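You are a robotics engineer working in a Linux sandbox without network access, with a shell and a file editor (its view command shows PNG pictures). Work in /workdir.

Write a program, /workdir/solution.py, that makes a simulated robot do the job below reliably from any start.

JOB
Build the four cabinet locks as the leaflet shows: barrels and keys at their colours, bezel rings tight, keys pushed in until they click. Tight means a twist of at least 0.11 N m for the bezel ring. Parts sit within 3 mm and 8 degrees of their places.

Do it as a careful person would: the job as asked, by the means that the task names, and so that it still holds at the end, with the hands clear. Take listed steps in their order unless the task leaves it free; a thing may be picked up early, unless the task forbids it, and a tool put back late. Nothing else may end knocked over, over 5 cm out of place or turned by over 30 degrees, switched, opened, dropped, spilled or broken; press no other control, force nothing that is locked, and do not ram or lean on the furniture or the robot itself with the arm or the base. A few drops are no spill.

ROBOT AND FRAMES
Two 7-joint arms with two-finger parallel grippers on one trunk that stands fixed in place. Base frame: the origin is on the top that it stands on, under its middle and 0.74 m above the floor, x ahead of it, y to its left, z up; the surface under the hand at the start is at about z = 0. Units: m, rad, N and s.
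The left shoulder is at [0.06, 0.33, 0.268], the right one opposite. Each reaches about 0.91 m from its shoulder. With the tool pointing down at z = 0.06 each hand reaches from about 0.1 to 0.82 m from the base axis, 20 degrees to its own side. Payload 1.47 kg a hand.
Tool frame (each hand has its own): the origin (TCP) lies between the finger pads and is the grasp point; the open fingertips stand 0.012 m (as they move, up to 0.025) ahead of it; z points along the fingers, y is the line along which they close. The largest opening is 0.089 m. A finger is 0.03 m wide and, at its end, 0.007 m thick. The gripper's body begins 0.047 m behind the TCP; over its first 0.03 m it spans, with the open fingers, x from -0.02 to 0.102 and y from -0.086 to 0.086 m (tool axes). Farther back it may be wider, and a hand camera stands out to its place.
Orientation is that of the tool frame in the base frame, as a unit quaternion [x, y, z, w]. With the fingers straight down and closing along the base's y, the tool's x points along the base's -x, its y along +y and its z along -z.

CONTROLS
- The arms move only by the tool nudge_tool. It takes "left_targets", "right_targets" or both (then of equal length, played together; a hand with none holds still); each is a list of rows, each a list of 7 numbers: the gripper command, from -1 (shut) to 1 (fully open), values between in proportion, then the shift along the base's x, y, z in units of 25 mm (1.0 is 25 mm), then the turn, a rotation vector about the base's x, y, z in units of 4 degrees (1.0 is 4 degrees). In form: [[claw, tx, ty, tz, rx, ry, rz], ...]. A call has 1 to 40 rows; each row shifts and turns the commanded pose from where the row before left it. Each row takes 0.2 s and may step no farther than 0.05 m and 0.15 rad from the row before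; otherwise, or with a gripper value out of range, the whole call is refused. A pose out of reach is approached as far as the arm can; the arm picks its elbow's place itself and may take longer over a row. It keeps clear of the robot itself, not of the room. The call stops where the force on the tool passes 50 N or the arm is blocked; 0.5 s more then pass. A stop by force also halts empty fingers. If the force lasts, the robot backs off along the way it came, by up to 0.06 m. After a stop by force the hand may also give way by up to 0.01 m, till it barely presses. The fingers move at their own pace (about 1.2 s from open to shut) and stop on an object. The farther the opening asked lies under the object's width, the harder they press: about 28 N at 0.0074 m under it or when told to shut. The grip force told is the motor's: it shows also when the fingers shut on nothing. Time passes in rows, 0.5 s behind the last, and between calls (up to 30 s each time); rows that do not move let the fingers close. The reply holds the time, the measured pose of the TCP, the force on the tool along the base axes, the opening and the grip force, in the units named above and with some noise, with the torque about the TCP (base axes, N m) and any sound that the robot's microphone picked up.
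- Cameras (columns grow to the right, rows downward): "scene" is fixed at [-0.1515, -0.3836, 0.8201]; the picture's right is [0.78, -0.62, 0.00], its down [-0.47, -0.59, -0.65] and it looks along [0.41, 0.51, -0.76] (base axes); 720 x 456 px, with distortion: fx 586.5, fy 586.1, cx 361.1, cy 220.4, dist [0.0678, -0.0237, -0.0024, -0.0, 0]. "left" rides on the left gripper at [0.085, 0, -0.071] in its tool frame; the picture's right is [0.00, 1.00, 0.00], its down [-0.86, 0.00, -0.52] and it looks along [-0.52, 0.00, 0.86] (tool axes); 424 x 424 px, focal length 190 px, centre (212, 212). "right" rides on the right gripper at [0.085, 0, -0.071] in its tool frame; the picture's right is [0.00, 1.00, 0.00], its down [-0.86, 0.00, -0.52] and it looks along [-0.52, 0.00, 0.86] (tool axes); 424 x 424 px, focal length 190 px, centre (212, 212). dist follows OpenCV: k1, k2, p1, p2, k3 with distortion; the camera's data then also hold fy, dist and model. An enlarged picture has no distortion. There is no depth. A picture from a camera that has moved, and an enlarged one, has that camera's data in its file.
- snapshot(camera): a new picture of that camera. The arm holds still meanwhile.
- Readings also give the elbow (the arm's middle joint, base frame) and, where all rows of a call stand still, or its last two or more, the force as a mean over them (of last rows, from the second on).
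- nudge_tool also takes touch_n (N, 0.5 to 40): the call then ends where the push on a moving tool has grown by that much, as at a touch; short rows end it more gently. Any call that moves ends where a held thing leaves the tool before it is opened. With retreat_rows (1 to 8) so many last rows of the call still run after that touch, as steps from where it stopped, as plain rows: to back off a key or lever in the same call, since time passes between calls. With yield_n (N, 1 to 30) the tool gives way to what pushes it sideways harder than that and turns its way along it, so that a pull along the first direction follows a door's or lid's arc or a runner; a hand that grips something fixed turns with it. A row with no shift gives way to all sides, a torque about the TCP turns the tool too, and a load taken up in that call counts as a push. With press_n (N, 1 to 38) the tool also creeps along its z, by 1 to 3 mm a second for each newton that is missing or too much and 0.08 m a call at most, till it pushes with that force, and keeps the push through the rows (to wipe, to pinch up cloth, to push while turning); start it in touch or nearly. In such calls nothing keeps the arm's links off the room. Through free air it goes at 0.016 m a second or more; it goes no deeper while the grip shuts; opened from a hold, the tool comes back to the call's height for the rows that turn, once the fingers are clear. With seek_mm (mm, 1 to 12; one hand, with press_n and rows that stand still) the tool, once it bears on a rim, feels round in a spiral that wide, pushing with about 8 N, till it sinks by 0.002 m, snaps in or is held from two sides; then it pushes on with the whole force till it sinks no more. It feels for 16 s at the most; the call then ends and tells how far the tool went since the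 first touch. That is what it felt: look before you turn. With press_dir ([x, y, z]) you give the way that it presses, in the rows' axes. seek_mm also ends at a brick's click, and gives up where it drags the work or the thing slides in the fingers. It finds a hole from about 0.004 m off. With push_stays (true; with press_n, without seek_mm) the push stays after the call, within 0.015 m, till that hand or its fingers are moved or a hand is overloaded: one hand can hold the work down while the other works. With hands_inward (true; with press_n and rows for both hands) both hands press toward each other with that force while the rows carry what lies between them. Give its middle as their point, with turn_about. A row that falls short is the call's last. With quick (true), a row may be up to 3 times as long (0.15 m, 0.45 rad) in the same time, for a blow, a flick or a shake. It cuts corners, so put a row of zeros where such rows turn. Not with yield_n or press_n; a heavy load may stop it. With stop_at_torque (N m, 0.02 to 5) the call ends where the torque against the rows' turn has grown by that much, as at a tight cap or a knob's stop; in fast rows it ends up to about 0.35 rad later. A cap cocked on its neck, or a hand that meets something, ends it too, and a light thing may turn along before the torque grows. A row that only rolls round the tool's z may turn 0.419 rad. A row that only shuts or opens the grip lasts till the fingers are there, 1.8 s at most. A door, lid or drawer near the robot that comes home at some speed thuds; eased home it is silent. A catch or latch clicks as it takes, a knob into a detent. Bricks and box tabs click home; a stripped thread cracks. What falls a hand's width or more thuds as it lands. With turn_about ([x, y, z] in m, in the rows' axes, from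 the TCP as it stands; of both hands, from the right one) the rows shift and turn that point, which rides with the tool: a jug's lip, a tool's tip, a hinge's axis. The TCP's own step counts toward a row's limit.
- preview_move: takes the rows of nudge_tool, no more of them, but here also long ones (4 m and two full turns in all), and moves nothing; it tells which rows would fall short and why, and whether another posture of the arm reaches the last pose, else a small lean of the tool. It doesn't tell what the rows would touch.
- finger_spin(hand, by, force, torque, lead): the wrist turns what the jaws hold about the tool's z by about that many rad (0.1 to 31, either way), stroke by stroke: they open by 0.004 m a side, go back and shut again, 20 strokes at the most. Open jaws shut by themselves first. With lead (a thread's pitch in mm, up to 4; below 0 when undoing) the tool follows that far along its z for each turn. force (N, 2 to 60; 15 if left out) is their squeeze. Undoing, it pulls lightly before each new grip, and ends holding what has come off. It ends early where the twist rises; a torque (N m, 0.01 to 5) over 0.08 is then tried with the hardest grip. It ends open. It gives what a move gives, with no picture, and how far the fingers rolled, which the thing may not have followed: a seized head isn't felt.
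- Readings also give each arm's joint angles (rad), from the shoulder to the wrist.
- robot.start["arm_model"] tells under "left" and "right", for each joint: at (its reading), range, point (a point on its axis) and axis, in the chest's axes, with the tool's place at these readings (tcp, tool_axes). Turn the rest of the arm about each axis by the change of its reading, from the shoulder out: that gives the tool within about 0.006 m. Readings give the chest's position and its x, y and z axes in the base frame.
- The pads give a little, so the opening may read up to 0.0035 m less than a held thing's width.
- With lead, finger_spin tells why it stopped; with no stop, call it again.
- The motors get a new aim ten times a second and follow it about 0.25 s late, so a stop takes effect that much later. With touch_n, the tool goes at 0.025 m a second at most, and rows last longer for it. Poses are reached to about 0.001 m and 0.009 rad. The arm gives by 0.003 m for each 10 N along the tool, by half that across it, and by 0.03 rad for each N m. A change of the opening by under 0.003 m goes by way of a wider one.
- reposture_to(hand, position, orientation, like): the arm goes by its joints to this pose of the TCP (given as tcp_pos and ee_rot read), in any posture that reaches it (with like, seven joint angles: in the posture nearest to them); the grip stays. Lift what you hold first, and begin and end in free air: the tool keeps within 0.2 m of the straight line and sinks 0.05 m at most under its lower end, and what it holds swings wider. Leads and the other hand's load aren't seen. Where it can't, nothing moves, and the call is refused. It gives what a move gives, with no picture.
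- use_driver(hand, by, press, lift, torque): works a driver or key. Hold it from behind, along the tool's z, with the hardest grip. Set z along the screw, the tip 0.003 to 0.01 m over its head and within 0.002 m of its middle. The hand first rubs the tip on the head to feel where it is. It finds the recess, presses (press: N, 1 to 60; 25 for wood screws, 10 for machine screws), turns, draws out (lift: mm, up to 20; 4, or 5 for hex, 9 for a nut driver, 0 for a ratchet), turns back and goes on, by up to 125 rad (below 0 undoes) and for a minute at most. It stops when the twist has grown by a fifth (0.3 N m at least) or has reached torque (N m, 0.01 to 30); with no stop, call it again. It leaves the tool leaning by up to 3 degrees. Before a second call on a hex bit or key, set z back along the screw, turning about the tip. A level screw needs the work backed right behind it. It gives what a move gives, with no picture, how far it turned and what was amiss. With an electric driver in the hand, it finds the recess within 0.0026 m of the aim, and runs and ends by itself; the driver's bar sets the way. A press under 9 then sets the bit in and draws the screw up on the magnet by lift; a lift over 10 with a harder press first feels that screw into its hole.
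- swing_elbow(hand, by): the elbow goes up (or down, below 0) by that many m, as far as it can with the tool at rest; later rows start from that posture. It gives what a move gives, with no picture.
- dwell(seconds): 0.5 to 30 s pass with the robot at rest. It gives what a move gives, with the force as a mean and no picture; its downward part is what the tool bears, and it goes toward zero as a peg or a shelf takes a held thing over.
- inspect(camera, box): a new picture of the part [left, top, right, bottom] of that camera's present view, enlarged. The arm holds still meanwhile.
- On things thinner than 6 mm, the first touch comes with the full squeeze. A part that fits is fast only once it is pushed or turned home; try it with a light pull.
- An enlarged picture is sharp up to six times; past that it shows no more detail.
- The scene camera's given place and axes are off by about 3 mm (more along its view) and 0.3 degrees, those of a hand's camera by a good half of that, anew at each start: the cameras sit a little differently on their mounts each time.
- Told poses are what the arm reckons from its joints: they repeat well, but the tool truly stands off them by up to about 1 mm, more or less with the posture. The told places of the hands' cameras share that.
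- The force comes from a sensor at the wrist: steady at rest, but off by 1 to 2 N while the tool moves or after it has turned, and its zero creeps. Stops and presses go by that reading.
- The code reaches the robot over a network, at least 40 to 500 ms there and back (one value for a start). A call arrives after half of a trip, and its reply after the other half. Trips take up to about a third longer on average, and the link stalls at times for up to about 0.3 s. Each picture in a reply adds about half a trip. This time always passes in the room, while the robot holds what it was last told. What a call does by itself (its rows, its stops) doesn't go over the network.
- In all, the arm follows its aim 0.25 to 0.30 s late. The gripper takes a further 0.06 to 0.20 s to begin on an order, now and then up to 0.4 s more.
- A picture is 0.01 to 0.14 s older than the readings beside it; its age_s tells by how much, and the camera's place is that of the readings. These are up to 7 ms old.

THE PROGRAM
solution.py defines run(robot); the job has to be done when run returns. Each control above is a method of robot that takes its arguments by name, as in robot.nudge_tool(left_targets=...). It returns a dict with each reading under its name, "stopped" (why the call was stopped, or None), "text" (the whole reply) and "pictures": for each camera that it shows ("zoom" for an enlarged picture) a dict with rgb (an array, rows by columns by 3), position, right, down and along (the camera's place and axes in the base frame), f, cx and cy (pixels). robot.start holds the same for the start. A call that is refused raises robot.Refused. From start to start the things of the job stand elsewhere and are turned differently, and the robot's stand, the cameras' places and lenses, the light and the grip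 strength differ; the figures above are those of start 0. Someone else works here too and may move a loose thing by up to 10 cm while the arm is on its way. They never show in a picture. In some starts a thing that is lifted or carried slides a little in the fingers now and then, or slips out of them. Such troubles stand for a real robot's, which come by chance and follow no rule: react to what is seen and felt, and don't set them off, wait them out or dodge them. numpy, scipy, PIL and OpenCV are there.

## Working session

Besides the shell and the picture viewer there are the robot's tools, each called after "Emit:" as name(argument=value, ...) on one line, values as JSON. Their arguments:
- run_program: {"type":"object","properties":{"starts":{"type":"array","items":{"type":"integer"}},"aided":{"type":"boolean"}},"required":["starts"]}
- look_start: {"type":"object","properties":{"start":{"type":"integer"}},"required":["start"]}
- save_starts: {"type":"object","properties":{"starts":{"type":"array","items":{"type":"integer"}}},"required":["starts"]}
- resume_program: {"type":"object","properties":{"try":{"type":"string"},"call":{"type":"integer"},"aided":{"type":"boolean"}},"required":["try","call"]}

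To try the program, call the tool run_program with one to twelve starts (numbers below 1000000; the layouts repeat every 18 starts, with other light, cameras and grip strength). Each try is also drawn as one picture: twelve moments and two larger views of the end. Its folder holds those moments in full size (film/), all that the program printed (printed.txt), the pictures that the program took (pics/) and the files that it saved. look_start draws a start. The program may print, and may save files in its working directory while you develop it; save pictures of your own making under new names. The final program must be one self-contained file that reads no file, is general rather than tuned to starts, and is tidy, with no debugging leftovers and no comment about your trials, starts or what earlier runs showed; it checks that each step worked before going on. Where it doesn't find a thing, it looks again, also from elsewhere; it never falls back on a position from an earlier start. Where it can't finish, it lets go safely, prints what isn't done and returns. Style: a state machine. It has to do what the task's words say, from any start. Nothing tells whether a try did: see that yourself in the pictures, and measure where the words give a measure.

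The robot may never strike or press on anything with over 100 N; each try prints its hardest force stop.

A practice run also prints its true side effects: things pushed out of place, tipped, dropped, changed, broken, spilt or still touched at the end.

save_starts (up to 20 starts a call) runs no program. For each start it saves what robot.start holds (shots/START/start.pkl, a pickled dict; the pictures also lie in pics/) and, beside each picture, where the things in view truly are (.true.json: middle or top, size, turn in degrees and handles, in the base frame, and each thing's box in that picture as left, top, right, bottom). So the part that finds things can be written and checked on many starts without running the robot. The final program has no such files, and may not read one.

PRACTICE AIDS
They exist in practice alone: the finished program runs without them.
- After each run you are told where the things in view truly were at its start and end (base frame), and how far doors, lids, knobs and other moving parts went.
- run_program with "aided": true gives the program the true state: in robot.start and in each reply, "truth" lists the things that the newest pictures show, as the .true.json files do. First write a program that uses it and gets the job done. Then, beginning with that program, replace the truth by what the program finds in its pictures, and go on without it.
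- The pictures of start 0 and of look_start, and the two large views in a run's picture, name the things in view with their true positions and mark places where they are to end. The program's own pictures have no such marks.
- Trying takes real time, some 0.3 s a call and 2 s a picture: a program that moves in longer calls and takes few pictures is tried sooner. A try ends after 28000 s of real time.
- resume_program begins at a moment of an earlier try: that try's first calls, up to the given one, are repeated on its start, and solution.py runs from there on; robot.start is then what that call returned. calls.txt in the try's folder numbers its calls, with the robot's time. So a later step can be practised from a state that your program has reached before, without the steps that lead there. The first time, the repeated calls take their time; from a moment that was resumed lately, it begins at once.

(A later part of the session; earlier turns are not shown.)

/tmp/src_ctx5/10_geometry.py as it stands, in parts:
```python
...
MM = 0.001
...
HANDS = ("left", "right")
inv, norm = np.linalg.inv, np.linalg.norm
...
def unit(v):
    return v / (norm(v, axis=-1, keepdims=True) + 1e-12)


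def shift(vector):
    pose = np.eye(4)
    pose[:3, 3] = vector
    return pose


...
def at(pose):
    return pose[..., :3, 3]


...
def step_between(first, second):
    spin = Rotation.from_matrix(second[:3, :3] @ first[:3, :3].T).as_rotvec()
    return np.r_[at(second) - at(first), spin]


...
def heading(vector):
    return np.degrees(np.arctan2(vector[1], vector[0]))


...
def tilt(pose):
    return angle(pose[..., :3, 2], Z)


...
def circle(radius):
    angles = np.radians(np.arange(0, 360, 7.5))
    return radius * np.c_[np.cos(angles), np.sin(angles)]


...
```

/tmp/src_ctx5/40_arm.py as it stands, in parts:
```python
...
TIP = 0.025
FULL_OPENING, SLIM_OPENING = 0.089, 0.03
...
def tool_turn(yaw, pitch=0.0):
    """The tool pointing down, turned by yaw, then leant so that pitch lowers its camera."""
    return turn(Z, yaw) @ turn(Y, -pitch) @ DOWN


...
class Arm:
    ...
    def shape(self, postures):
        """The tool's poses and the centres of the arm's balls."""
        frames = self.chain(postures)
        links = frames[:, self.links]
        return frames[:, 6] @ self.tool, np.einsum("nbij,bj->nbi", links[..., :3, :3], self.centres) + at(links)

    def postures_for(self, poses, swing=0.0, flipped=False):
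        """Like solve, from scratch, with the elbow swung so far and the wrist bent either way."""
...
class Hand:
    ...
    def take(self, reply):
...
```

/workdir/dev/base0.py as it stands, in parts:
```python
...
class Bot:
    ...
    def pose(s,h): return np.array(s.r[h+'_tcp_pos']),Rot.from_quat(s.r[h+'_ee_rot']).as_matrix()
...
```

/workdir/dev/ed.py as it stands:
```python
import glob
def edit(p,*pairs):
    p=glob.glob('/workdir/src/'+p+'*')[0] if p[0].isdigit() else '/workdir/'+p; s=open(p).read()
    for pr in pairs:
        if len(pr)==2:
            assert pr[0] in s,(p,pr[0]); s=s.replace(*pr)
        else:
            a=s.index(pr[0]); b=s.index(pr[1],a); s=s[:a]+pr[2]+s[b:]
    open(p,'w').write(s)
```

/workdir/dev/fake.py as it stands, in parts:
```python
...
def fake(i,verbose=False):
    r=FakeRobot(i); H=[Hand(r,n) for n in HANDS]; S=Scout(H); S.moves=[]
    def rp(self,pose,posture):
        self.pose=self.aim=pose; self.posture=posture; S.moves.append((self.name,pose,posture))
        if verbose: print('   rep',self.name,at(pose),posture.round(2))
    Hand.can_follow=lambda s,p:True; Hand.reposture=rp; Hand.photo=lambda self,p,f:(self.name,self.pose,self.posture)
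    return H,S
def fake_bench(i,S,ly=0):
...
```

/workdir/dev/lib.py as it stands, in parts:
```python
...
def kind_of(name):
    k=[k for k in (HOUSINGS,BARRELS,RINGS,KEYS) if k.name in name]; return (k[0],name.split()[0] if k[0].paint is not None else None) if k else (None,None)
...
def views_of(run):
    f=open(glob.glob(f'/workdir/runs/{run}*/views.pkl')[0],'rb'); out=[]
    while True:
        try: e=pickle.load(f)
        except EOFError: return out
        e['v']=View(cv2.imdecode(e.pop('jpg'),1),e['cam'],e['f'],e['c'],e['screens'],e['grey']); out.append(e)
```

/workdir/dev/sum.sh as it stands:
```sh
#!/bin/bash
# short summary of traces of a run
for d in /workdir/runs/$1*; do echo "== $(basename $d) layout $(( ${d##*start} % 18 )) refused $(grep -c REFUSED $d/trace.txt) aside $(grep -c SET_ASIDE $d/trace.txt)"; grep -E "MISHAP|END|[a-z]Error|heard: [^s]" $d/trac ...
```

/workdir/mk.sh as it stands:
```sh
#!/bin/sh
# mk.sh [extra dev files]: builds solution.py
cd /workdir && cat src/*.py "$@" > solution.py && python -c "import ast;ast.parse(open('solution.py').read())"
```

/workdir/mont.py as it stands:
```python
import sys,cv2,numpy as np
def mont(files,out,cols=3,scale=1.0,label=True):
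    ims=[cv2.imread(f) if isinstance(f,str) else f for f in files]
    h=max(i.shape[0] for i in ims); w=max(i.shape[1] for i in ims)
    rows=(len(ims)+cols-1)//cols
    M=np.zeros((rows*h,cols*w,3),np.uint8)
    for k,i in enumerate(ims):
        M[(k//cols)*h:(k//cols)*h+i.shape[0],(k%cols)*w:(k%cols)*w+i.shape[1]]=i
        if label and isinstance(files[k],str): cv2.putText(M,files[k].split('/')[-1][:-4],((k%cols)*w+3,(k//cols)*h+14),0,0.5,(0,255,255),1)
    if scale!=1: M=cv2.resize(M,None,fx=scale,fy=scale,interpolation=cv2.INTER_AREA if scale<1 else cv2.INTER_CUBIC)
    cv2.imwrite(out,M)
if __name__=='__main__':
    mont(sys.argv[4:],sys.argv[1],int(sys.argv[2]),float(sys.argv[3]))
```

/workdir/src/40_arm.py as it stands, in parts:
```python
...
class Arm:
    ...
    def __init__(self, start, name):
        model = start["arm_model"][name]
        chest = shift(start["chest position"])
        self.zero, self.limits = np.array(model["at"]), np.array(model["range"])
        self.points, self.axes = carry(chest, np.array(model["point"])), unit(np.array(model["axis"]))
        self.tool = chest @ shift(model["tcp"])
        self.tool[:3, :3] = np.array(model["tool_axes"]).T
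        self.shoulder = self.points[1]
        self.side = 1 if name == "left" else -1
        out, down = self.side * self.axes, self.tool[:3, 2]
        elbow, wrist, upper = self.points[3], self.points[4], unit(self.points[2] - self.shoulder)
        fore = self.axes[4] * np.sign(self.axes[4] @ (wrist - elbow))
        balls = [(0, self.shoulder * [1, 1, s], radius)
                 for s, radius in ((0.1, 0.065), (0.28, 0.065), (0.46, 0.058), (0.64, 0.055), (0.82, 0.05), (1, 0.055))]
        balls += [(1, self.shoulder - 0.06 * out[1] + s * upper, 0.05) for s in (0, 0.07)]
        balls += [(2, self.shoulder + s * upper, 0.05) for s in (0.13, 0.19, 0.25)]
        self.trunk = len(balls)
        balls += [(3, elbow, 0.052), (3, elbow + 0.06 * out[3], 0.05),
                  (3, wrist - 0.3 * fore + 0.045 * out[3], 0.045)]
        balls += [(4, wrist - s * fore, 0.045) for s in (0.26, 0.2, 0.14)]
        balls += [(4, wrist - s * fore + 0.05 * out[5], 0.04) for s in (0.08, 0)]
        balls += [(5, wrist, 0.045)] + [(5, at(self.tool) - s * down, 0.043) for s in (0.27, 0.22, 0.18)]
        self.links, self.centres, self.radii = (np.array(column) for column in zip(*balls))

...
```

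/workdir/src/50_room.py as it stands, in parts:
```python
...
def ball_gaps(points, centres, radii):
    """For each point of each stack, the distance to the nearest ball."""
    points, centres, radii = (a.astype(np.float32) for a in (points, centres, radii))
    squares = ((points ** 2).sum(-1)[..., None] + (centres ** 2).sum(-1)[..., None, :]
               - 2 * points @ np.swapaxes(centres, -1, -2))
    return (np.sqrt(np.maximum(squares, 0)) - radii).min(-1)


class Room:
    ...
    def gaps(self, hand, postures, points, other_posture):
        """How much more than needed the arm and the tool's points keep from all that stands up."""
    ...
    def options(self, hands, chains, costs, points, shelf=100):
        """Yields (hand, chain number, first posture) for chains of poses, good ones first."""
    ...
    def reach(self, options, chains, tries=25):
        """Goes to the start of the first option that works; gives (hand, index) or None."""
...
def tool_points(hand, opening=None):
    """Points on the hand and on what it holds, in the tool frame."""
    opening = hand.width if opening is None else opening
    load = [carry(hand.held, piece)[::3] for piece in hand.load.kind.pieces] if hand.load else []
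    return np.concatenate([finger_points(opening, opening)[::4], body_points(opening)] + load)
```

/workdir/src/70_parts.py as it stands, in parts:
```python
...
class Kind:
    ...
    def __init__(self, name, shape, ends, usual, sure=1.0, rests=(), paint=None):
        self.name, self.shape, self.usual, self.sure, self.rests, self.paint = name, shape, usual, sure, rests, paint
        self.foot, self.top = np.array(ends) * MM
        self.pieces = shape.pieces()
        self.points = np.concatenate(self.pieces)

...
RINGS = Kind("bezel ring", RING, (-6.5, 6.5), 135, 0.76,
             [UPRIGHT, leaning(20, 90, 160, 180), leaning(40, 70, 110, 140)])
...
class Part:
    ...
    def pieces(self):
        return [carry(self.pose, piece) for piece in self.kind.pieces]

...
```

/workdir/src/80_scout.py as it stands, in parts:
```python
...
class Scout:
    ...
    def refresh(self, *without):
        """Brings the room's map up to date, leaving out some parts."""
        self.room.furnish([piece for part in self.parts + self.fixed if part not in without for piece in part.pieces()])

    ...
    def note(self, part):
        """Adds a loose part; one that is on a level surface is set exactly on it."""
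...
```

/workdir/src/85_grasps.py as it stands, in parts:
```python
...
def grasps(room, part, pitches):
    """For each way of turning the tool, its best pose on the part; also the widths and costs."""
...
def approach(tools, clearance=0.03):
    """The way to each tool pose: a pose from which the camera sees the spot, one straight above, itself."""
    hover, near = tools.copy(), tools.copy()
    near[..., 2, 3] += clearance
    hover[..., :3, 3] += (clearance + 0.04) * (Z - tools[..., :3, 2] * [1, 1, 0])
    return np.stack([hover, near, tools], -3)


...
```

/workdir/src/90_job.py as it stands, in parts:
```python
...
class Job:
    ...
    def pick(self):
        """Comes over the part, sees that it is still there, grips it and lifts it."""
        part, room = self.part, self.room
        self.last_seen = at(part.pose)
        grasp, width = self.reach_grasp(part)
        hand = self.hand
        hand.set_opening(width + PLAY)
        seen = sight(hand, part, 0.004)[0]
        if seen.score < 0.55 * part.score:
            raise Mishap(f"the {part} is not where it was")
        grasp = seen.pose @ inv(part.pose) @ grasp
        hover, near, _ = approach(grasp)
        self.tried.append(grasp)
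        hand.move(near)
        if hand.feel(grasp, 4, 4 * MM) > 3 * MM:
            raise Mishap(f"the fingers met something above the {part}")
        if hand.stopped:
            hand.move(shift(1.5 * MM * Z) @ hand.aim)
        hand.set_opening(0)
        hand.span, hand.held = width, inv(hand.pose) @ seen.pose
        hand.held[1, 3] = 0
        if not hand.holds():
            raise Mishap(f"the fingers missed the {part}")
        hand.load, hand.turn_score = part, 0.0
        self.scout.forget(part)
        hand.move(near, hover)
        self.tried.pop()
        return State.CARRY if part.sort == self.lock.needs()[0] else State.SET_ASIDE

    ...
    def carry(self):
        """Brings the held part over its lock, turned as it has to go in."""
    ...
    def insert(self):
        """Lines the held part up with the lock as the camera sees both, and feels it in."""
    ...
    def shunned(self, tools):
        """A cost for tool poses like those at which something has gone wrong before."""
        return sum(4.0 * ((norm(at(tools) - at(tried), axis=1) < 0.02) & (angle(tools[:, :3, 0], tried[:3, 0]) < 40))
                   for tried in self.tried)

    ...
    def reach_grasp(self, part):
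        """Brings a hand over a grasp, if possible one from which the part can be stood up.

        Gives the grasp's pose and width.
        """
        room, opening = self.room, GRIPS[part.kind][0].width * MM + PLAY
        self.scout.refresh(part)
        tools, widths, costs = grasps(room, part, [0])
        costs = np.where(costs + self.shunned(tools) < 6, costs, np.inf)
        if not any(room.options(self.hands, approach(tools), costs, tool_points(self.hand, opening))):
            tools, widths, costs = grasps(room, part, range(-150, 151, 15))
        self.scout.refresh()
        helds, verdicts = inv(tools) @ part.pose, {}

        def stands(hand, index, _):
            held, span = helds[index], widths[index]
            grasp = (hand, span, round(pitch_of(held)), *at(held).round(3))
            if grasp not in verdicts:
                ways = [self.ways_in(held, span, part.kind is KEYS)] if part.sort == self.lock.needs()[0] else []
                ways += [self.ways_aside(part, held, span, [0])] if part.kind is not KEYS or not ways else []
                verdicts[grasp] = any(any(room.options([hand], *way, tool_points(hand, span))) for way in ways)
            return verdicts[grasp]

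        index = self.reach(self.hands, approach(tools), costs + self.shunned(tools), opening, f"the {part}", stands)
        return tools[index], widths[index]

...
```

View /tmp/a.png

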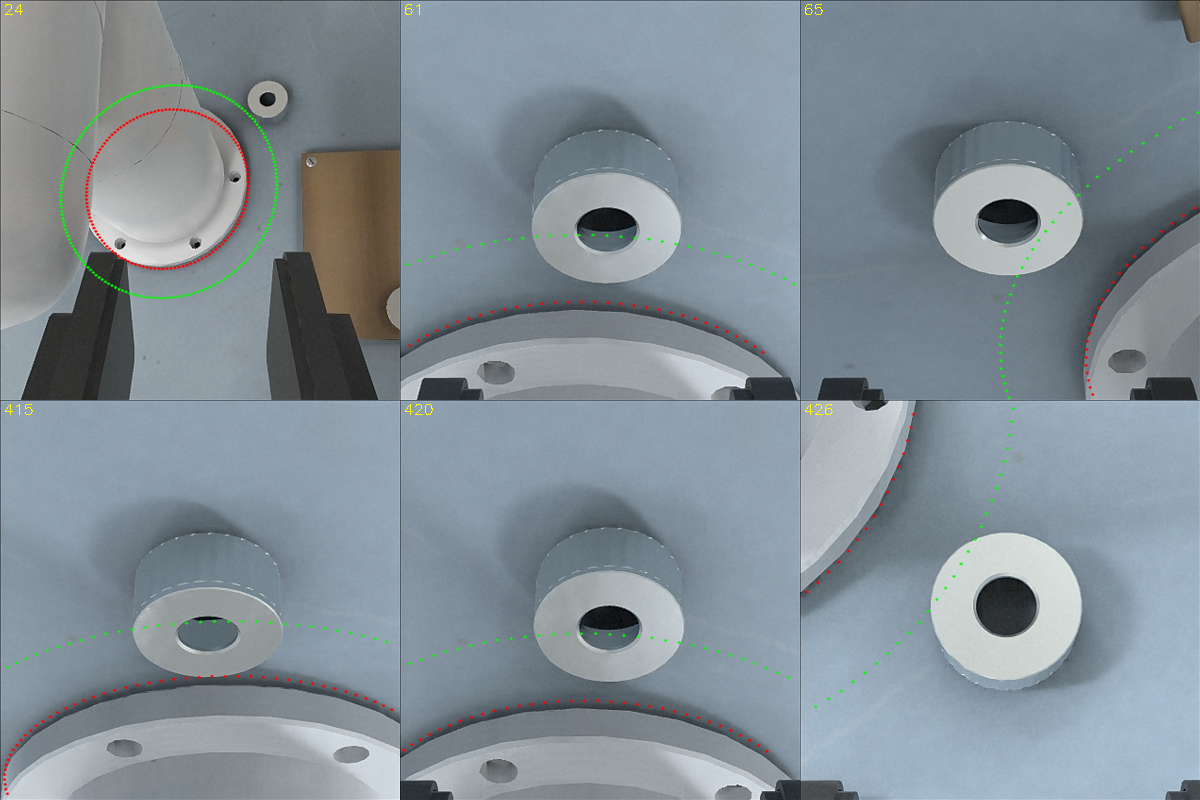

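```bash
cd /workdir && cat > /tmp/ed2.py <<'EOF'
import sys; sys.path.insert(0,'/workdir/dev')
from ed import edit
edit('50',('circle(0.084)','circle(0.076)'))
edit('40',('    def row(self','        way = unit(step','''    def rows(self, start, target, stride):
        """The rows of a straight move, under the name that the robot's controls give them."""
        step = step_between(start, target)
        count = min(int(np.ceil(max(norm(step[:3]) / stride, np.degrees(norm(step[3:])) / 6, 1))), 40)
        row = np.r_[2 * self.opening / FULL_OPENING - 1, step[:3] / 0.025 / count, np.degrees(step[3:]) / 4 / count]
        return [row.tolist()] * count

    def can_follow(self, poses):
        """Asks the robot whether it can go on from the first of these poses, where it stands, through the others."""
        rows = sum(map(self.rows, poses, poses[1:], (STRIDE, SHORT_STRIDE)), [])
        return not rows or "fall short" not in self.robot.preview_move(**{self.name + "_targets": rows})["text"]

    def glide(self, target, stride=STRIDE, **options):
        """Moves straight to the target; gives the reason if the robot stopped short."""
        rows = self.rows(self.aim, target, stride)
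        self.take(self.robot.nudge_tool(**{self.name + "_targets": rows}, **options))
'''),("way = unit(step[:3])","way = unit(at(target) - at(self.aim))"),
(', under the name that the robot\'s controls give them',''),
("DOWN = ","STRIDE, SHORT_STRIDE = 0.025, 0.004\nDOWN = "))
edit('90',("4, 4 * MM)","4, SHORT_STRIDE)"),("3, 4 * MM)","3, SHORT_STRIDE)"),("range(-150, 151, 15)","PITCHES"))
edit('85',("PLAY = 0.009\n","PITCHES = [*range(-150, 151, 15), -22, -8, 8, 22]\nPLAY = 0.009\n"))
EOF
python /tmp/ed2.py && ./mk.sh && (timeout 550 python dev/dry.py 8 0 1 2 3 4 5 6 7 > /tmp/d1.txt 2>&1 & timeout 550 python dev/dry.py 9 10 11 12 13 14 15 16 17 > /tmp/d2.txt 2>&1; wait); cat /tmp/d1.txt /tmp/d2.txt | sed 's/00000000000*1//'
```

```text
8
    yellow barrel [98. 46. 17.] tilt 0 right tooltilt 15 pitch 15 [ 3.8  0.  29.2] 0.0144 1.3s
    bezel ring [226. 237.  15.] tilt 0 left tooltilt 8 pitch 8 [ 0.6  0.  23. ] 0.0286 0.9s
    bezel ring [254. 296.  15.] tilt 0 left tooltilt 8 pitch 8 [ 0.6  0.  23. ] 0.0286 1.2s
    bezel ring [139. 388.   7.] tilt 0 left tooltilt 30 pitch 30 [ 2.3  0.  27.7] 0.0286 1.2s
    green key [ 195. -216.   48.] tilt 0 left tooltilt 8 pitch 8 [ 1.   0.  17.9] 0.0062 0.4s
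   [4, 4, 4, 4] 42 moves 12s
0
    housing [ 98. 161.  17.] tilt 0 left tooltilt 15 pitch 15 [ 4.1  0.  30.5] 0.021 1.1s
    aside blue barrel [370. -20.  17.]
    bezel ring [216. 306.  15.] tilt 0 left tooltilt 15 pitch 15 [ 1.2  0.  24.3] 0.0286 1.0s
   [4, 4, 4, 4] 42 moves 11s
1
    bezel ring [233. 332.   7.] tilt 0 left tooltilt 15 pitch 15 [ 1.2  0.  24.3] 0.0286 1.0s
   [4, 4, 4, 4] 40 moves 9s
2
    housing [327.   1.  14.] tilt 99 right tooltilt 24 pitch -75 [ 1.4  0.  19.6] 0.028 1.4s
    aside housing [ 430. -140.   17.]
    green key [ 195. -216.   48.] tilt 0 left tooltilt 8 pitch 8 [ 1.   0.  17.9] 0.0062 0.4s
   [4, 4, 4, 4] 47 moves 16s
3
   [4, 4, 4, 4] 42 moves 9s
4
    aside housing [210. 100.  17.]
    green barrel [ 465. -230.    7.] tilt 86 left tooltilt 4 pitch 90 [14.7  0.  20. ] 0.0144 1.1s
    aside green barrel [ 410. -140.    7.]
    green barrel [ 410. -140.    7.] tilt 90 left tooltilt 30 pitch -60 [-2.7  0.  29.4] 0.0144 0.7s
    aside green barrel [430. -80.  17.]
   [4, 4, 4, 4] 52 moves 14s
5
    aside blue barrel [370. -80.  17.]
    housing [107. 195.  17.] tilt 0 right tooltilt 15 pitch 15 [ 4.1  0.  30.5] 0.021 1.1s
    bezel ring [250. 241.  15.] tilt 0 left tooltilt 8 pitch 8 [ 0.6  0.  23. ] 0.0286 1.1s
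   [4, 4, 4, 4] 48 moves 11s
6
    housing [ 98. 204.  17.] tilt 0 right tooltilt 22 pitch 22 [ 6.   0.  31.8] 0.021 1.4s
    aside blue barrel [ 370. -160.   17.]
   [4, 4, 4, 4] 45 moves 10s
7
    housing [ 76. -71.  17.] tilt 0 left tooltilt 8 pitch 8 [ 2.2 -0.  30.8] 0.021 1.9s
    yellow barrel [ 245. -330.   25.] tilt 0 left tooltilt 0 pitch 0 [-6.   0.  29.7] 0.0144 0.3s
    bezel ring [209. 199.  12.] tilt 19 right tooltilt 3 pitch 22 [ 1.7  0.  24.2] 0.0286 1.1s
    green key [ 245. -366.   48.] tilt 0 right tooltilt 8 pitch 8 [ 1.   0.  17.9] 0.0062 0.4s
   [4, 4, 4, 4] 39 moves 11s
9
    housing [262.  90.  16.] tilt 73 right tooltilt 43 pitch 30 [-2.   0.  32.4] 0.021 1.1s
    aside housing [ 410. -140.   17.]
    bezel ring [157. 225.   7.] tilt 0 right tooltilt 8 pitch 8 [ 0.6  0.  23. ] 0.0286 1.0s
    bezel ring [264. 315.   7.] tilt 0 left tooltilt 8 pitch 8 [ 0.6  0.  23. ] 0.0286 1.0s
   [4, 4, 4, 4] 48 moves 17s
10
    housing [125. 244.  17.] tilt 0 right tooltilt 22 pitch 22 [ 6.   0.  31.8] 0.021 1.5s
    green barrel [ 559. -254.   17.] tilt 0 right tooltilt 8 pitch 8 [ 2.   0.  29.6] 0.0144 0.8s
    bezel ring [180. 255.   7.] tilt 0 right tooltilt 8 pitch 8 [ 0.6  0.  23. ] 0.0286 1.2s
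   [4, 4, 4, 4] 47 moves 12s
11
    bezel ring [235. 295.  15.] tilt 0 left tooltilt 15 pitch 15 [ 1.2  0.  24.3] 0.0286 1.1s
   [4, 4, 4, 4] 42 moves 10s
12
    housing [78. 15. 17.] tilt 0 left tooltilt 30 pitch 30 [-0.7 -0.  15.7] 0.028 2.2s
    aside housing [210. -60.  17.]
    housing [ 77. 217.  17.] tilt 0 left tooltilt 22 pitch 22 [ 6.  -0.  31.8] 0.021 1.4s
    blue barrel [ 317. -153.    8.] tilt 84 right tooltilt 39 pitch 45 [-2.6  0.  27.4] 0.0144 0.7s
   [4, 4, 4, 4] 44 moves 16s
13
    aside blue barrel [370. -20.  17.]
    bezel ring [ 61. 215.   7.] tilt 0 left tooltilt 30 pitch 30 [ 8.3  0.  23.9] 0.0286 1.4s
   [4, 4, 4, 4] 44 moves 11s
14
    blue barrel [ 175. -239.   17.] tilt 0 left tooltilt 15 pitch 15 [ 3.8  0.  29.2] 0.0144 0.9s
    bezel ring [164. 231.   7.] tilt 0 right tooltilt 8 pitch 8 [ 0.6  0.  23. ] 0.0286 1.1s
    bezel ring [267. 284.   7.] tilt 0 left tooltilt 8 pitch 8 [ 0.6  0.  23. ] 0.0286 1.2s
    green key [ 245. -366.   48.] tilt 0 right tooltilt 8 pitch 8 [ 1.   0.  17.9] 0.0062 0.5s
   [4, 4, 4, 4] 45 moves 11s
15
    housing [ 21. 224.  17.] tilt 0 left tooltilt 30 pitch 30 [ 8.   0.  32.4] 0.021 1.5s
    yellow barrel [  83. -217.   17.] tilt 0 right tooltilt 22 pitch 22 [ 5.5  0.  28.6] 0.0144 1.2s
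    green key [ 195. -266.   48.] tilt 0 right tooltilt 15 pitch 15 [ 1.8  0.  17.8] 0.0062 0.4s
   [4, 4, 4, 4] 41 moves 11s
16
    housing [222. 241.  26.] tilt 0 right tooltilt 8 pitch -8 [-2.2  0.  30.8] 0.021 1.0s
    aside blue barrel [ 210. -100.   17.]
    bezel ring [121. 193.   7.] tilt 0 right tooltilt 15 pitch 15 [ 1.2  0.  24.3] 0.0286 1.2s
   [4, 4, 4, 4] 48 moves 11s
17
    MISHAP no hand can reach the bezel ring
    aside bezel ring [296.  21.  48.]
    MISHAP no hand can reach the bezel ring
Not done: the blue lock lacks its bezel ring, key (the bezel ring was not found).
   [4, 4, 4, 2] 35 moves 10s
```

```bash
cd /workdir && cat > /tmp/f3.py <<'EOF'
exec(open('/workdir/dev/lib.py').read()); exec(open('/workdir/dev/fake.py').read())
H,S=fake(17); T=fake_bench(17,S); print(at(S.fixture))
for t in T: print(t['name'],t['centre'],t['tilt'])
room=S.room
for t in T:
    k,c=kind_of(t['name'])
    if k is RINGS:
        p=Part(k,c,shift(t['centre']),1); S.note(p); S.refresh(p)
        tools,w,costs=grasps(room,p,PITCHES); S.refresh()
        o=list(room.options(H,approach(tools),costs,tool_points(H[0],.0376)))
        print(t['centre'],np.isfinite(costs).sum(),len(o))
        for h,i,q in o[:8]: print('  ',h.name,round(costs[i],1),round(180-tilt(tools[i])),round(heading(tools[i][:3,0])),(at(inv(tools[i])@p.pose)*1000).round(),q.round(2))
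EOF
timeout 300 python /tmp/f3.py
```

```text
[0.296  0.0485 0.    ]
lock housing [0.305, 0.048, 0.028] 0
red barrel [0.398, 0.016, 0.017] 0
lock housing [0.431, 0.393, 0.018] 0
yellow barrel [0.207, -0.096, 0.017] 0
lock housing [0.399, 0.263, 0.026] 0
green barrel [0.397, -0.055, 0.017] 0
lock housing [0.171, -0.018, 0.018] 0
blue barrel [0.268, -0.151, 0.025] 0
bezel ring [0.123, 0.261, 0.007] 0
red key [0.299, -0.216, 0.033] 1
bezel ring [0.318, 0.262, 0.015] 0
yellow key [0.407, -0.216, 0.033] 1
bezel ring [0.333, 0.315, 0.015] 0
green key [0.245, -0.216, 0.033] 1
bezel ring [0.442, 0.142, 0.007] 0
blue key [0.353, -0.216, 0.033] 1
[0.123, 0.261, 0.007] 62 0
[0.318, 0.262, 0.015] 274 892
   left 0.0 0 -120 [ 0.  0. 22.] [ 0.26 -0.52  0.    2.91 -0.    0.76 -1.84]
   left 0.0 0 -105 [ 0. -0. 22.] [ 0.26 -0.52  0.    2.91 -0.    0.76 -1.57]
   left 0.0 0 -90 [ 0.  0. 22.] [ 0.26 -0.52  0.    2.91 -0.    0.76 -1.31]
   left 0.0 0 -75 [ 0.  0. 22.] [ 0.26 -0.52  0.    2.91 -0.    0.76 -1.05]
   left 0.0 0 -60 [ 0.  0. 22.] [ 0.26 -0.52  0.    2.91 -0.    0.76 -0.79]
   left 0.0 0 -45 [ 0. -0. 22.] [ 0.26 -0.52  0.    2.91 -0.    0.76 -0.53]
   left 0.0 0 -135 [-0. -0. 22.] [ 0.26 -0.52  0.    2.91 -0.    0.76 -2.1 ]
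   left 0.0 0 -30 [ 0.  0. 22.] [ 0.26 -0.52  0.    2.91 -0.    0.76 -0.27]
[0.333, 0.315, 0.015] 277 800
   left 0.0 0 -105 [ 0. -0. 22.] [ 0.06 -0.49  0.    2.89 -0.    0.75 -1.78]
   left 0.0 0 -90 [ 0. -0. 22.] [ 0.06 -0.49  0.    2.89 -0.    0.75 -1.52]
   left 0.0 0 -75 [ 0.  0. 22.] [ 0.06 -0.49  0.    2.89 -0.    0.75 -1.25]
   left 0.0 0 -120 [ 0.  0. 22.] [ 0.06 -0.49  0.    2.89 -0.    0.75 -2.04]
   left 0.0 0 -60 [ 0.  0. 22.] [ 0.05 -0.49  0.    2.89 -0.    0.75 -0.99]
   left 0.0 0 -45 [-0.  0. 22.] [ 0.05 -0.49  0.    2.89 -0.    0.75 -0.73]
   left 0.0 0 -30 [ 0. -0. 22.] [ 0.05 -0.49  0.    2.89 -0.    0.75 -0.47]
   left 0.0 0 -15 [ 0.  0. 22.] [ 0.05 -0.49  0.    2.89 -0.    0.75 -0.21]
[0.442, 0.142, 0.007] 264 1046
   left 0.0 0 -135 [-0. -0. 22.] [ 0.46  0.06  0.    2.38 -0.    0.7  -1.9 ]
   left 0.0 0 -120 [ 0. -0. 22.] [ 0.46  0.06  0.    2.38 -0.    0.7  -1.64]
   left 0.0 0 -105 [ 0.  0. 22.] [ 0.46  0.06  0.    2.38 -0.    0.7  -1.38]
   left 0.0 0 -90 [ 0.  0. 22.] [ 0.46  0.06  0.    2.38 -0.    0.7  -1.11]
   left 0.0 0 -75 [-0. -0. 22.] [ 0.46  0.06  0.    2.38 -0.    0.7  -0.85]
   left 0.0 0 -150 [-0. -0. 22.] [ 0.46  0.06  0.    2.38 -0.    0.7  -2.16]
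   left 0.0 0 -60 [ 0. -0. 22.] [ 0.46  0.06  0.    2.38 -0.    0.7  -0.59]
   right 0.0 0 165 [-0.  0. 22.] [ 0.89  0.6   0.    1.6  -0.    0.95 -1.99]
```

```bash
cd /workdir && cat > /tmp/f3.py <<'EOF'
exec(open('/workdir/dev/lib.py').read()); exec(open('/workdir/dev/fake.py').read())
H,S=fake(17); T=fake_bench(17,S); room=S.room; h=H[0]
def why(h,q,points):
    arm=h.arm; tools,balls=arm.shape(q[None]); spots=carry(tools[0],points)
    d=cdist(np.r_[spots,balls[0,-4:]],balls[0,:arm.trunk])-arm.radii[:arm.trunk]-np.r_[np.zeros(len(points)),arm.radii[-4:]][:,None]
    i,j=np.unravel_index(d[:-4].argmin(),d[:-4].shape); a,b=np.unravel_index(d[-4:].argmin(),d[-4:].shape)
    return f'tool {d[i,j]*1000:.0f} {(points[i]*1000).round()} ball{j}; wrist {d[-4:].min()*1000:.0f} {a} ball{b}'
p=Part(RINGS,None,shift([.123,.261,.0065]),1)
tools,w,costs=grasps(room,p,PITCHES); pts=tool_points(h,.0376)
n=0
for i in np.argsort(costs)[:np.isfinite(costs).sum()]:
    ch=approach(tools[i]); q,ok=h.arm.postures_for(ch)
    if ok.all() and n<8:
        n+=1; print(round(costs[i],1),round(180-tilt(tools[i])),round(heading(tools[i][:3,0])),(at(inv(tools[i])@p.pose)*1000).round(),(room.gaps(h,q,pts,H[1].rest)*1000).round(),why(h,q[1],pts),'|',why(h,q[2],pts))
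print('experiment boundaries')
col=h.arm.shoulder*[1,1,0]; u=unit(np.array([.1388,.3887,0])-col); b=heading(u)
for pitch,dyaw,r,dz in [(30,0,.082,0),(20,0,.087,0),(15,0,.099,0),(40,0,.08,0),(30,15,.08,0),(30,-15,.087,0),(30,-15,.098,.026),(30,-3,.095,.04)]:
    t=shift(col+u*r+(.001+.015*np.sin(np.radians(pitch))+dz)*Z)@tool_turn(b+dyaw+180,pitch)@shift(-TIP*Z)
    print(pitch,dyaw,r,dz,why(h,h.arm.postures_for(t[None])[0][0],pts))
EOF
timeout 300 python /tmp/f3.py
```

```text
9.9 30 -45 [ 2.  0. 28.] [32. -1. -3.] tool 19 [-15. -19.  25.] ball0; wrist 69 0 ball5 | tool 17 [-15. -19.  25.] ball0; wrist 64 0 ball5
11.9 30 -60 [ 2.  0. 28.] [29. -4. -6.] tool 16 [-15.  25.  25.] ball0; wrist 68 0 ball5 | tool 14 [-15.  25.  25.] ball0; wrist 63 0 ball5
experiment boundaries
30 0 0.082 0 tool 7 [-15. -19.  25.] ball0; wrist 53 0 ball5
20 0 0.087 0 tool 12 [-15. -19.  25.] ball0; wrist 10 0 ball5
15 0 0.099 0 tool 23 [-15. -19.  25.] ball0; wrist -2 0 ball5
40 0 0.08 0 tool 6 [-15. -19.  25.] ball0; wrist 97 0 ball5
30 15 0.08 0 tool 0 [-15. -19.  25.] ball0; wrist 49 0 ball5
30 -15 0.087 0 tool 7 [-15.  25.  25.] ball0; wrist 56 0 ball5
30 -15 0.098 0.026 tool 18 [-15.  25.  25.] ball0; wrist 71 0 ball5
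30 -3 0.095 0.04 tool 21 [-15.  25.  25.] ball1; wrist 74 0 ball5
```

```bash
cd /workdir && cat > /tmp/ed3.py <<'EOF'
import sys; sys.path.insert(0,'/workdir/dev')
from ed import edit
edit('50',('circle(0.076)','circle(0.07)'))
edit('40',('((0.1, 0.065), (0.28, 0.065), (0.46, 0.058), (0.64, 0.055), (0.82, 0.05), (1, 0.055))','((0.22, 0.065), (0.3, 0.065), (0.46, 0.058), (0.64, 0.055), (0.82, 0.05), (1, 0.055))'))
edit('85',('(clearance + 0.04) *','(max(clearance, 0.03) + 0.04) *'))
edit('70',('''        self.pieces = shape.pieces()
''','''        self.lift = min(self.top - self.foot, 0.03)
        self.pieces = shape.pieces()
'''))
edit('90',('hover, near, _ = approach(grasp)','hover, near, _ = approach(grasp, part.kind.lift)'),
('''        index = self.reach(self.hands, approach(tools), costs + self.shunned(tools), opening, f"the {part}", stands)
''','''        chains = approach(tools, part.kind.lift)
        index = self.reach(self.hands, chains, costs + self.shunned(tools), opening, f"the {part}", stands)
'''))
EOF
python /tmp/ed3.py && ./mk.sh && (timeout 550 python dev/dry.py 8 12 13 > /tmp/d1.txt 2>&1 & timeout 550 python dev/dry.py 10 15 17 > /tmp/d2.txt 2>&1; wait); cat /tmp/d1.txt /tmp/d2.txt | sed 's/00000000000*1//'
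```

```text
8
    yellow barrel [98. 46. 17.] tilt 0 right tooltilt 15 pitch 15 [ 3.8  0.  29.2] 0.0144 1.3s
    bezel ring [226. 237.  15.] tilt 0 left tooltilt 8 pitch 8 [ 0.6  0.  23. ] 0.0286 1.0s
    bezel ring [254. 296.  15.] tilt 0 left tooltilt 8 pitch 8 [ 0.6  0.  23. ] 0.0286 1.1s
    MISHAP no hand can reach the bezel ring
    aside bezel ring [246.  21.  48.]
    MISHAP no hand can reach the bezel ring
    green key [ 195. -216.   48.] tilt 0 left tooltilt 8 pitch 8 [ 1.   0.  17.9] 0.0062 0.3s
Not done: the blue lock lacks its bezel ring, key (the bezel ring was not found).
   [4, 4, 4, 2] 37 moves 12s
12
    housing [78. 15. 17.] tilt 0 left tooltilt 30 pitch 30 [-0.7 -0.  15.7] 0.028 1.8s
    aside housing [210. -60.  17.]
    housing [ 77. 217.  17.] tilt 0 left tooltilt 22 pitch 22 [ 6.  -0.  31.8] 0.021 1.2s
    blue barrel [ 317. -153.    8.] tilt 84 right tooltilt 39 pitch 45 [-2.6  0.  27.4] 0.0144 0.6s
   [4, 4, 4, 4] 44 moves 14s
13
    aside blue barrel [370. -20.  17.]
    bezel ring [ 61. 215.   7.] tilt 0 left tooltilt 30 pitch 30 [12.2  0.  20.9] 0.0286 1.3s
   [4, 4, 4, 4] 44 moves 10s
10
    housing [125. 244.  17.] tilt 0 right tooltilt 22 pitch 22 [ 6.   0.  31.8] 0.021 1.4s
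    green barrel [ 559. -254.   17.] tilt 0 right tooltilt 8 pitch 8 [ 2.   0.  29.6] 0.0144 0.8s
    bezel ring [180. 255.   7.] tilt 0 right tooltilt 8 pitch 8 [ 0.6  0.  23. ] 0.0286 1.1s
   [4, 4, 4, 4] 47 moves 11s
15
    housing [ 21. 224.  17.] tilt 0 left tooltilt 30 pitch 30 [14.   0.  28.9] 0.021 1.3s
    yellow barrel [  83. -217.   17.] tilt 0 right tooltilt 22 pitch 22 [ 5.5  0.  28.6] 0.0144 1.1s
    green key [ 195. -266.   48.] tilt 0 right tooltilt 15 pitch 15 [ 1.8  0.  17.8] 0.0062 0.3s
   [4, 4, 4, 4] 43 moves 10s
17
    bezel ring [123. 261.   7.] tilt 0 right tooltilt 22 pitch 22 [ 1.7  0.  26.2] 0.0286 1.1s
   [4, 4, 4, 4] 40 moves 9s
```

```bash
cd /workdir && cat > /tmp/ed3.py <<'EOF'
import sys; sys.path.insert(0,'/workdir/dev')
from ed import edit
edit('10',('''    return points @ pose[:3, :3].T + at(pose)
''','''    """The points, given in a pose's own frame, in the outer frame; for a stack of poses a stack of them."""
    return points @ np.swapaxes(pose[..., :3, :3], -1, -2) + (at(pose) if pose.ndim == 2 else at(pose)[:, None])
'''))
edit('50',('points @ np.swapaxes(tools[:, :3, :3], 1, 2) + at(tools)[:, None]','carry(tools, points)'),
('''    def other(self, hand):
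''','''    def off_columns(self, tools, points):
        """At which poses the tool's points keep as far from the arms' own columns as the robot wants."""
        centres, radii = (np.concatenate([getattr(hand.arm, name)[:2] for hand in self.hands])
                          for name in ("centres", "radii"))
        return ball_gaps(carry(tools, points), centres, radii).min(1) > OWN_GAP + MM

    def other(self, hand):
'''),('arm.radii[-4:]] + 0.02','arm.radii[-4:]] + OWN_GAP'),('MARGINS = (1, 3, 6, 10, 50)\n','MARGINS, OWN_GAP = (1, 3, 6, 10, 50), 0.02\n'))
edit('60',('''        sides = [points @ poses[:, :3, :3].transpose(0, 2, 1) + at(poses)[:, None]
                 for points in (rim + step * inward, rim - step * inward)]
''','''        sides = [carry(poses, rim + step * inward), carry(poses, rim - step * inward)]
'''))
edit('85',('''            index, poses = index[clear], poses[clear]
''','''            clear &= room.off_columns(shift(part.kind.lift * Z) @ poses, fingers)
            index, poses = index[clear], poses[clear]
'''))
EOF
python /tmp/ed3.py && ./mk.sh && (timeout 550 python dev/dry.py 8 12 13 > /tmp/d1.txt 2>&1 & timeout 550 python dev/dry.py 10 15 17 > /tmp/d2.txt 2>&1; wait); cat /tmp/d1.txt /tmp/d2.txt | sed 's/00000000000*1//' | grep -v "pitch 8"
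```

```text
8
    yellow barrel [98. 46. 17.] tilt 0 right tooltilt 15 pitch 15 [ 3.8  0.  29.2] 0.0144 2.3s
    bezel ring [139. 388.   7.] tilt 0 left tooltilt 30 pitch 30 [ 2.3  0.  27.7] 0.0286 1.7s
   [4, 4, 4, 4] 42 moves 15s
12
    housing [78. 15. 17.] tilt 0 left tooltilt 30 pitch 30 [-0.7 -0.  15.7] 0.028 2.9s
    aside housing [210. -60.  17.]
    housing [ 77. 217.  17.] tilt 0 left tooltilt 22 pitch 22 [ 6.  -0.  31.8] 0.021 1.5s
    blue barrel [ 317. -153.    8.] tilt 84 right tooltilt 39 pitch 45 [-2.6  0.  27.4] 0.0144 1.0s
   [4, 4, 4, 4] 44 moves 16s
13
    aside blue barrel [370. -20.  17.]
    bezel ring [ 61. 215.   7.] tilt 0 left tooltilt 30 pitch 30 [ 8.3  0.  23.9] 0.0286 2.0s
   [4, 4, 4, 4] 44 moves 11s
10
    housing [125. 244.  17.] tilt 0 right tooltilt 22 pitch 22 [ 6.   0.  31.8] 0.021 1.7s
   [4, 4, 4, 4] 47 moves 12s
15
    housing [ 21. 224.  17.] tilt 0 left tooltilt 30 pitch 30 [ 8.   0.  32.4] 0.021 1.8s
    yellow barrel [  83. -217.   17.] tilt 0 right tooltilt 22 pitch 22 [ 5.5  0.  28.6] 0.0144 1.8s
    green key [ 195. -266.   48.] tilt 0 right tooltilt 15 pitch 15 [ 1.8  0.  17.8] 0.0062 0.3s
   [4, 4, 4, 4] 41 moves 11s
17
    bezel ring [123. 261.   7.] tilt 0 right tooltilt 22 pitch 22 [-4.3  0.  28. ] 0.0286 1.9s
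   [4, 4, 4, 4] 40 moves 9s
```

```bash
cd /workdir && ./mk.sh dev/trace.py
```

```text
(no output)
```

Emit:
run_program(starts=[94,98,102,107])

```text
start 94: the program ran to its end; ended at 8 s after 4 calls; force stops 0; side effects: none; picture: runs/018_start94/film.png
truly, at the start (base frame, m): lock housing middle [0.189, -0.053, 0.018], turned -32.0 degrees; red barrel middle [0.376, -0.108, 0.017], turned -1.0 degrees; lock housing middle [0.423, 0.122, 0.018], turned 125.0 degrees; yellow barrel middle [0.129, -0.086, 0.017], turned -110.0 degrees; lock housing middle [0.113, 0.147, 0.018], turned 145.0 degrees; green barrel middle [0.467, -0.23, 0.007], turned -74.0 degrees; lock housing middle [0.126, 0.045, 0.018], turned -96.0 degrees; blue barrel middle [0.336, -0.211, 0.025], turned 47.0 degrees; bezel ring middle [0.202, 0.212, 0.011], turned 93.0 degrees; red key middle [0.299, -0.266, 0.033], turned -90.0 degrees; bezel ring middle [0.309, 0.21, 0.015], turned -39.0 degrees; yellow key middle [0.407, -0.266, 0.033], turned -90.0 degrees; bezel ring middle [0.353, 0.263, 0.015], turned -90.0 degrees; green key middle [0.245, -0.266, 0.033], turned -90.0 degrees; bezel ring middle [0.373, 0.214, 0.015], turned 36.0 degrees; blue key middle [0.353, -0.266, 0.033], turned -90.0 degrees
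truly, at the end (base frame, m): lock housing middle [0.189, -0.053, 0.018], turned -32.0 degrees; red barrel middle [0.376, -0.108, 0.017], turned -1.0 degrees; lock housing middle [0.423, 0.122, 0.018], turned 125.0 degrees; yellow barrel middle [0.129, -0.086, 0.017], turned -110.0 degrees; lock housing middle [0.113, 0.147, 0.018], turned 145.0 degrees; green barrel middle [0.467, -0.23, 0.007], turned -74.0 degrees; lock housing middle [0.126, 0.045, 0.018], turned -96.0 degrees; blue barrel middle [0.336, -0.211, 0.025], turned 47.0 degrees; bezel ring middle [0.202, 0.212, 0.011], turned 93.0 degrees; red key middle [0.299, -0.266, 0.033], turned -90.0 degrees; bezel ring middle [0.309, 0.21, 0.015], turned -39.0 degrees; bezel ring middle [0.353, 0.263, 0.015], turned -90.0 degrees; green key middle [0.245, -0.266, 0.033], turned -90.0 degrees; bezel ring middle [0.373, 0.214, 0.015], turned 36.0 degrees
CRASH

start 98: the program ran to its end; ended at 11 s after 4 calls; force stops 0; side effects: none; picture: runs/018_start98/film.png
truly, at the start (base frame, m): lock housing middle [0.367, 0.103, 0.018], turned 99.0 degrees; red barrel middle [0.293, -0.142, 0.025], turned 86.0 degrees; lock housing middle [0.148, 0.159, 0.018], turned -90.0 degrees; yellow barrel middle [0.098, 0.046, 0.017], turned -134.0 degrees; lock housing middle [0.193, -0.087, 0.018], turned -86.0 degrees; green barrel middle [0.332, -0.16, 0.025], turned -152.0 degrees; lock housing middle [0.304, -0.028, 0.018], turned -109.0 degrees; blue barrel middle [0.228, -0.178, 0.025], turned 157.0 degrees; bezel ring middle [0.139, 0.388, 0.007], turned -115.0 degrees; red key middle [0.249, -0.216, 0.033], turned -90.0 degrees; bezel ring middle [0.226, 0.237, 0.015], turned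 117.0 degrees; yellow key middle [0.357, -0.216, 0.033], turned -90.0 degrees; bezel ring middle [0.254, 0.296, 0.015], turned 56.0 degrees; green key middle [0.195, -0.216, 0.033], turned -90.0 degrees; bezel ring middle [0.383, 0.221, 0.012], turned -29.0 degrees; blue key middle [0.303, -0.216, 0.033], turned -90.0 degrees
truly, at the end (base frame, m): lock housing middle [0.367, 0.103, 0.018], turned 99.0 degrees; red barrel middle [0.293, -0.142, 0.025], turned 86.0 degrees; lock housing middle [0.148, 0.159, 0.018], turned -90.0 degrees; yellow barrel middle [0.098, 0.046, 0.017], turned -134.0 degrees; lock housing middle [0.193, -0.087, 0.018], turned -86.0 degrees; green barrel middle [0.332, -0.16, 0.025], turned -152.0 degrees; lock housing middle [0.304, -0.028, 0.018], turned -109.0 degrees; blue barrel middle [0.228, -0.178, 0.025], turned 157.0 degrees; bezel ring middle [0.139, 0.388, 0.007], turned -115.0 degrees; red key middle [0.249, -0.216, 0.033], turned -90.0 degrees; bezel ring middle [0.226, 0.237, 0.015], turned 117.0 degrees; yellow key middle [0.357, -0.216, 0.033], turned -90.0 degrees; bezel ring middle [0.254, 0.296, 0.015], turned 56.0 degrees; green key middle [0.195, -0.216, 0.033], turned -90.0 degrees; bezel ring middle [0.383, 0.221, 0.012], turned -29.0 degrees; blue key middle [0.303, -0.216, 0.033], turned -90.0 degrees
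CRASH

start 102: the program ran to its end; ended at 11 s after 4 calls; force stops 0; side effects: none; picture: runs/018_start102/film.png
truly, at the start (base frame, m): lock housing middle [0.354, 0.036, 0.018], turned 55.0 degrees; red barrel middle [0.336, -0.214, 0.025], turned -134.0 degrees; lock housing middle [0.078, 0.015, 0.018], turned 111.0 degrees; yellow barrel middle [0.219, -0.121, 0.017], turned 106.0 degrees; lock housing middle [0.078, 0.217, 0.018], turned -147.0 degrees; green barrel middle [0.373, -0.203, 0.025], turned -14.0 degrees; lock housing middle [0.153, -0.034, 0.018], turned -42.0 degrees; blue barrel middle [0.318, -0.152, 0.007], turned 0.0 degrees; bezel ring middle [0.14, 0.1, 0.007], turned -26.0 degrees; red key middle [0.299, -0.266, 0.033], turned -90.0 degrees; bezel ring middle [0.395, 0.246, 0.015], turned 116.0 degrees; yellow key middle [0.407, -0.266, 0.033], turned -90.0 degrees; bezel ring middle [0.422, 0.103, 0.007], turned 134.0 degrees; green key middle [0.245, -0.266, 0.033], turned -90.0 degrees; bezel ring middle [0.416, 0.186, 0.015], turned 14.0 degrees; blue key middle [0.353, -0.266, 0.033], turned -90.0 degrees
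truly, at the end (base frame, m): lock housing middle [0.354, 0.036, 0.018], turned 55.0 degrees; red barrel middle [0.336, -0.214, 0.025], turned -134.0 degrees; lock housing middle [0.078, 0.015, 0.018], turned 111.0 degrees; yellow barrel middle [0.219, -0.121, 0.017], turned 106.0 degrees; green barrel middle [0.373, -0.203, 0.025], turned -14.0 degrees; lock housing middle [0.153, -0.034, 0.018], turned -42.0 degrees; blue barrel middle [0.318, -0.152, 0.007], turned 0.0 degrees; bezel ring middle [0.14, 0.1, 0.007], turned -26.0 degrees; red key middle [0.299, -0.266, 0.033], turned -90.0 degrees; bezel ring middle [0.395, 0.246, 0.015], turned 116.0 degrees; yellow key middle [0.407, -0.266, 0.033], turned -90.0 degrees; bezel ring middle [0.422, 0.103, 0.007], turned 134.0 degrees; green key middle [0.245, -0.266, 0.033], turned -90.0 degrees; bezel ring middle [0.416, 0.186, 0.015], turned 14.0 degrees; blue key middle [0.353, -0.266, 0.033], turned -90.0 degrees
CRASH

start 107: the program ran to its end; ended at 8 s after 4 calls; force stops 0; side effects: none; picture: runs/018_start107/film.png
truly, at the start (base frame, m): lock housing middle [0.305, 0.048, 0.028], turned 25.0 degrees; red barrel middle [0.398, 0.016, 0.017], turned -100.0 degrees; lock housing middle [0.431, 0.393, 0.018], turned 4.0 degrees; yellow barrel middle [0.207, -0.096, 0.017], turned -157.0 degrees; lock housing middle [0.399, 0.263, 0.026], turned -95.0 degrees; green barrel middle [0.397, -0.055, 0.017], turned 162.0 degrees; lock housing middle [0.171, -0.018, 0.018], turned 140.0 degrees; blue barrel middle [0.268, -0.151, 0.025], turned -168.0 degrees; bezel ring middle [0.123, 0.261, 0.007], turned -111.0 degrees; red key middle [0.299, -0.216, 0.033], turned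 -90.0 degrees; bezel ring middle [0.318, 0.262, 0.015], turned -96.0 degrees; yellow key middle [0.407, -0.216, 0.033], turned -90.0 degrees; bezel ring middle [0.333, 0.315, 0.015], turned -90.0 degrees; green key middle [0.245, -0.216, 0.033], turned -90.0 degrees; bezel ring middle [0.442, 0.142, 0.007], turned 152.0 degrees; blue key middle [0.353, -0.216, 0.033], turned -90.0 degrees
truly, at the end (base frame, m): lock housing middle [0.305, 0.048, 0.028], turned 25.0 degrees; red barrel middle [0.398, 0.016, 0.017], turned -100.0 degrees; lock housing middle [0.431, 0.393, 0.018], turned 4.0 degrees; yellow barrel middle [0.207, -0.096, 0.017], turned -157.0 degrees; lock housing middle [0.399, 0.263, 0.026], turned -95.0 degrees; green barrel middle [0.397, -0.055, 0.017], turned 162.0 degrees; lock housing middle [0.171, -0.018, 0.018], turned 140.0 degrees; blue barrel middle [0.268, -0.151, 0.025], turned -168.0 degrees; bezel ring middle [0.123, 0.261, 0.007], turned -111.0 degrees; red key middle [0.299, -0.216, 0.033], turned -90.0 degrees; bezel ring middle [0.318, 0.262, 0.015], turned -96.0 degrees; yellow key middle [0.407, -0.216, 0.033], turned -90.0 degrees; bezel ring middle [0.333, 0.315, 0.015], turned -90.0 degrees; green key middle [0.245, -0.216, 0.033], turned -90.0 degrees; bezel ring middle [0.442, 0.142, 0.007], turned 152.0 degrees; blue key middle [0.353, -0.216, 0.033], turned -90.0 degrees
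CRASH
```

```bash
cd /workdir && dev/sum.sh 018
```

```text
== 018_start102 layout 12 refused 0 aside 0
 1 or: 'right_tcp_pos'
 1    10 END mishaps 0 cpu 1 MB 156 []
== 018_start107 layout 17 refused 0 aside 0
 1 or: 'right_tcp_pos'
 1     8 END mishaps 0 cpu 1 MB 143 []
== 018_start94 layout 4 refused 0 aside 0
 1 or: 'right_tcp_pos'
 1     7 END mishaps 0 cpu 1 MB 147 []
== 018_start98 layout 8 refused 0 aside 0
 1 or: 'right_tcp_pos'
 1    11 END mishaps 0 cpu 1 MB 161 []
```

```bash
cd /workdir && tail -12 runs/018_start94/trace.txt | cut -c1-150; cat runs/018_start94/calls.txt | cut -c1-200; cat > /tmp/f4.py <<'EOF'
exec(open('/workdir/dev/lib.py').read())
for run in ('013_start80','016_start73','016_start86'):
    V=views_of(run)
    for h in HANDS:
        E=[e for e in V if e['hand']==h and e['tag']!='survey']
        if len(E)<10: continue
        A=np.concatenate([np.c_[np.eye(3),e['pose'][:3,:3]] for e in E]); b=np.concatenate([at(e['cam'])-at(e['pose']) for e in E])
        x=np.linalg.lstsq(A,b,rcond=None)[0]; r=norm((b-A@x).reshape(-1,3),axis=1)*1000
        R=[inv(e['pose'])@e['cam'] for e in E]; M=np.median(R,0); a=[np.degrees(norm(step_between(M,m)[3:])) for m in R]
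        print(run,h,len(E),(x*1000).round(1),np.percentile(r,[50,90,100]).round(2),np.percentile(a,[50,90,100]).round(2))
EOF
timeout 200 python /tmp/f4.py
```

```text
                       ~~~~~~~~~~~~~~~~^^^^^^^^^^^^^^
  File "solution.py", line 2078, in g
    r=f(*a,**k); after(r,*a,**k); return r
  File "solution.py", line 760, in photo
    self.take(reply)
    ~~~~~~~~~^^^^^^^
  File "solution.py", line 682, in take
    self.pose = shift(reply[self.name + "_tcp_pos"])
                      ~~~~~^^^^^^^^^^^^^^^^^^^^^^^^
KeyError: 'right_tcp_pos'

    7     7 END mishaps 0 cpu 1 MB 147 []
1 3.8 s reposture_to
2 5.6 s reposture_to
3 7.3 s reposture_to
4 7.4 s inspect
013_start80 left 51 [  0.2   0.3   1.7  86.2  -0.8 -71.2] [0.31 0.45 0.66] [0.1  0.15 0.18]
013_start80 right 49 [ -0.4   1.3   0.3  81.9   0.4 -67.5] [0.3  0.54 1.01] [0.09 0.15 0.28]
016_start73 left 49 [ -0.4   0.    1.4  86.8   0.3 -71.8] [0.34 0.62 0.99] [0.12 0.17 0.32]
016_start73 right 53 [ -0.8  -0.7  -0.1  86.5   0.2 -76.1] [0.36 0.81 1.38] [0.1  0.19 0.37]
016_start86 left 32 [  0.1  -0.3   1.6  82.1   1.  -68.3] [0.39 0.72 1.51] [0.16 0.24 0.32]
016_start86 right 76 [  0.8  -0.3   0.1  82.   -1.2 -69.3] [0.35 0.63 1.08] [0.14 0.26 0.46]
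```

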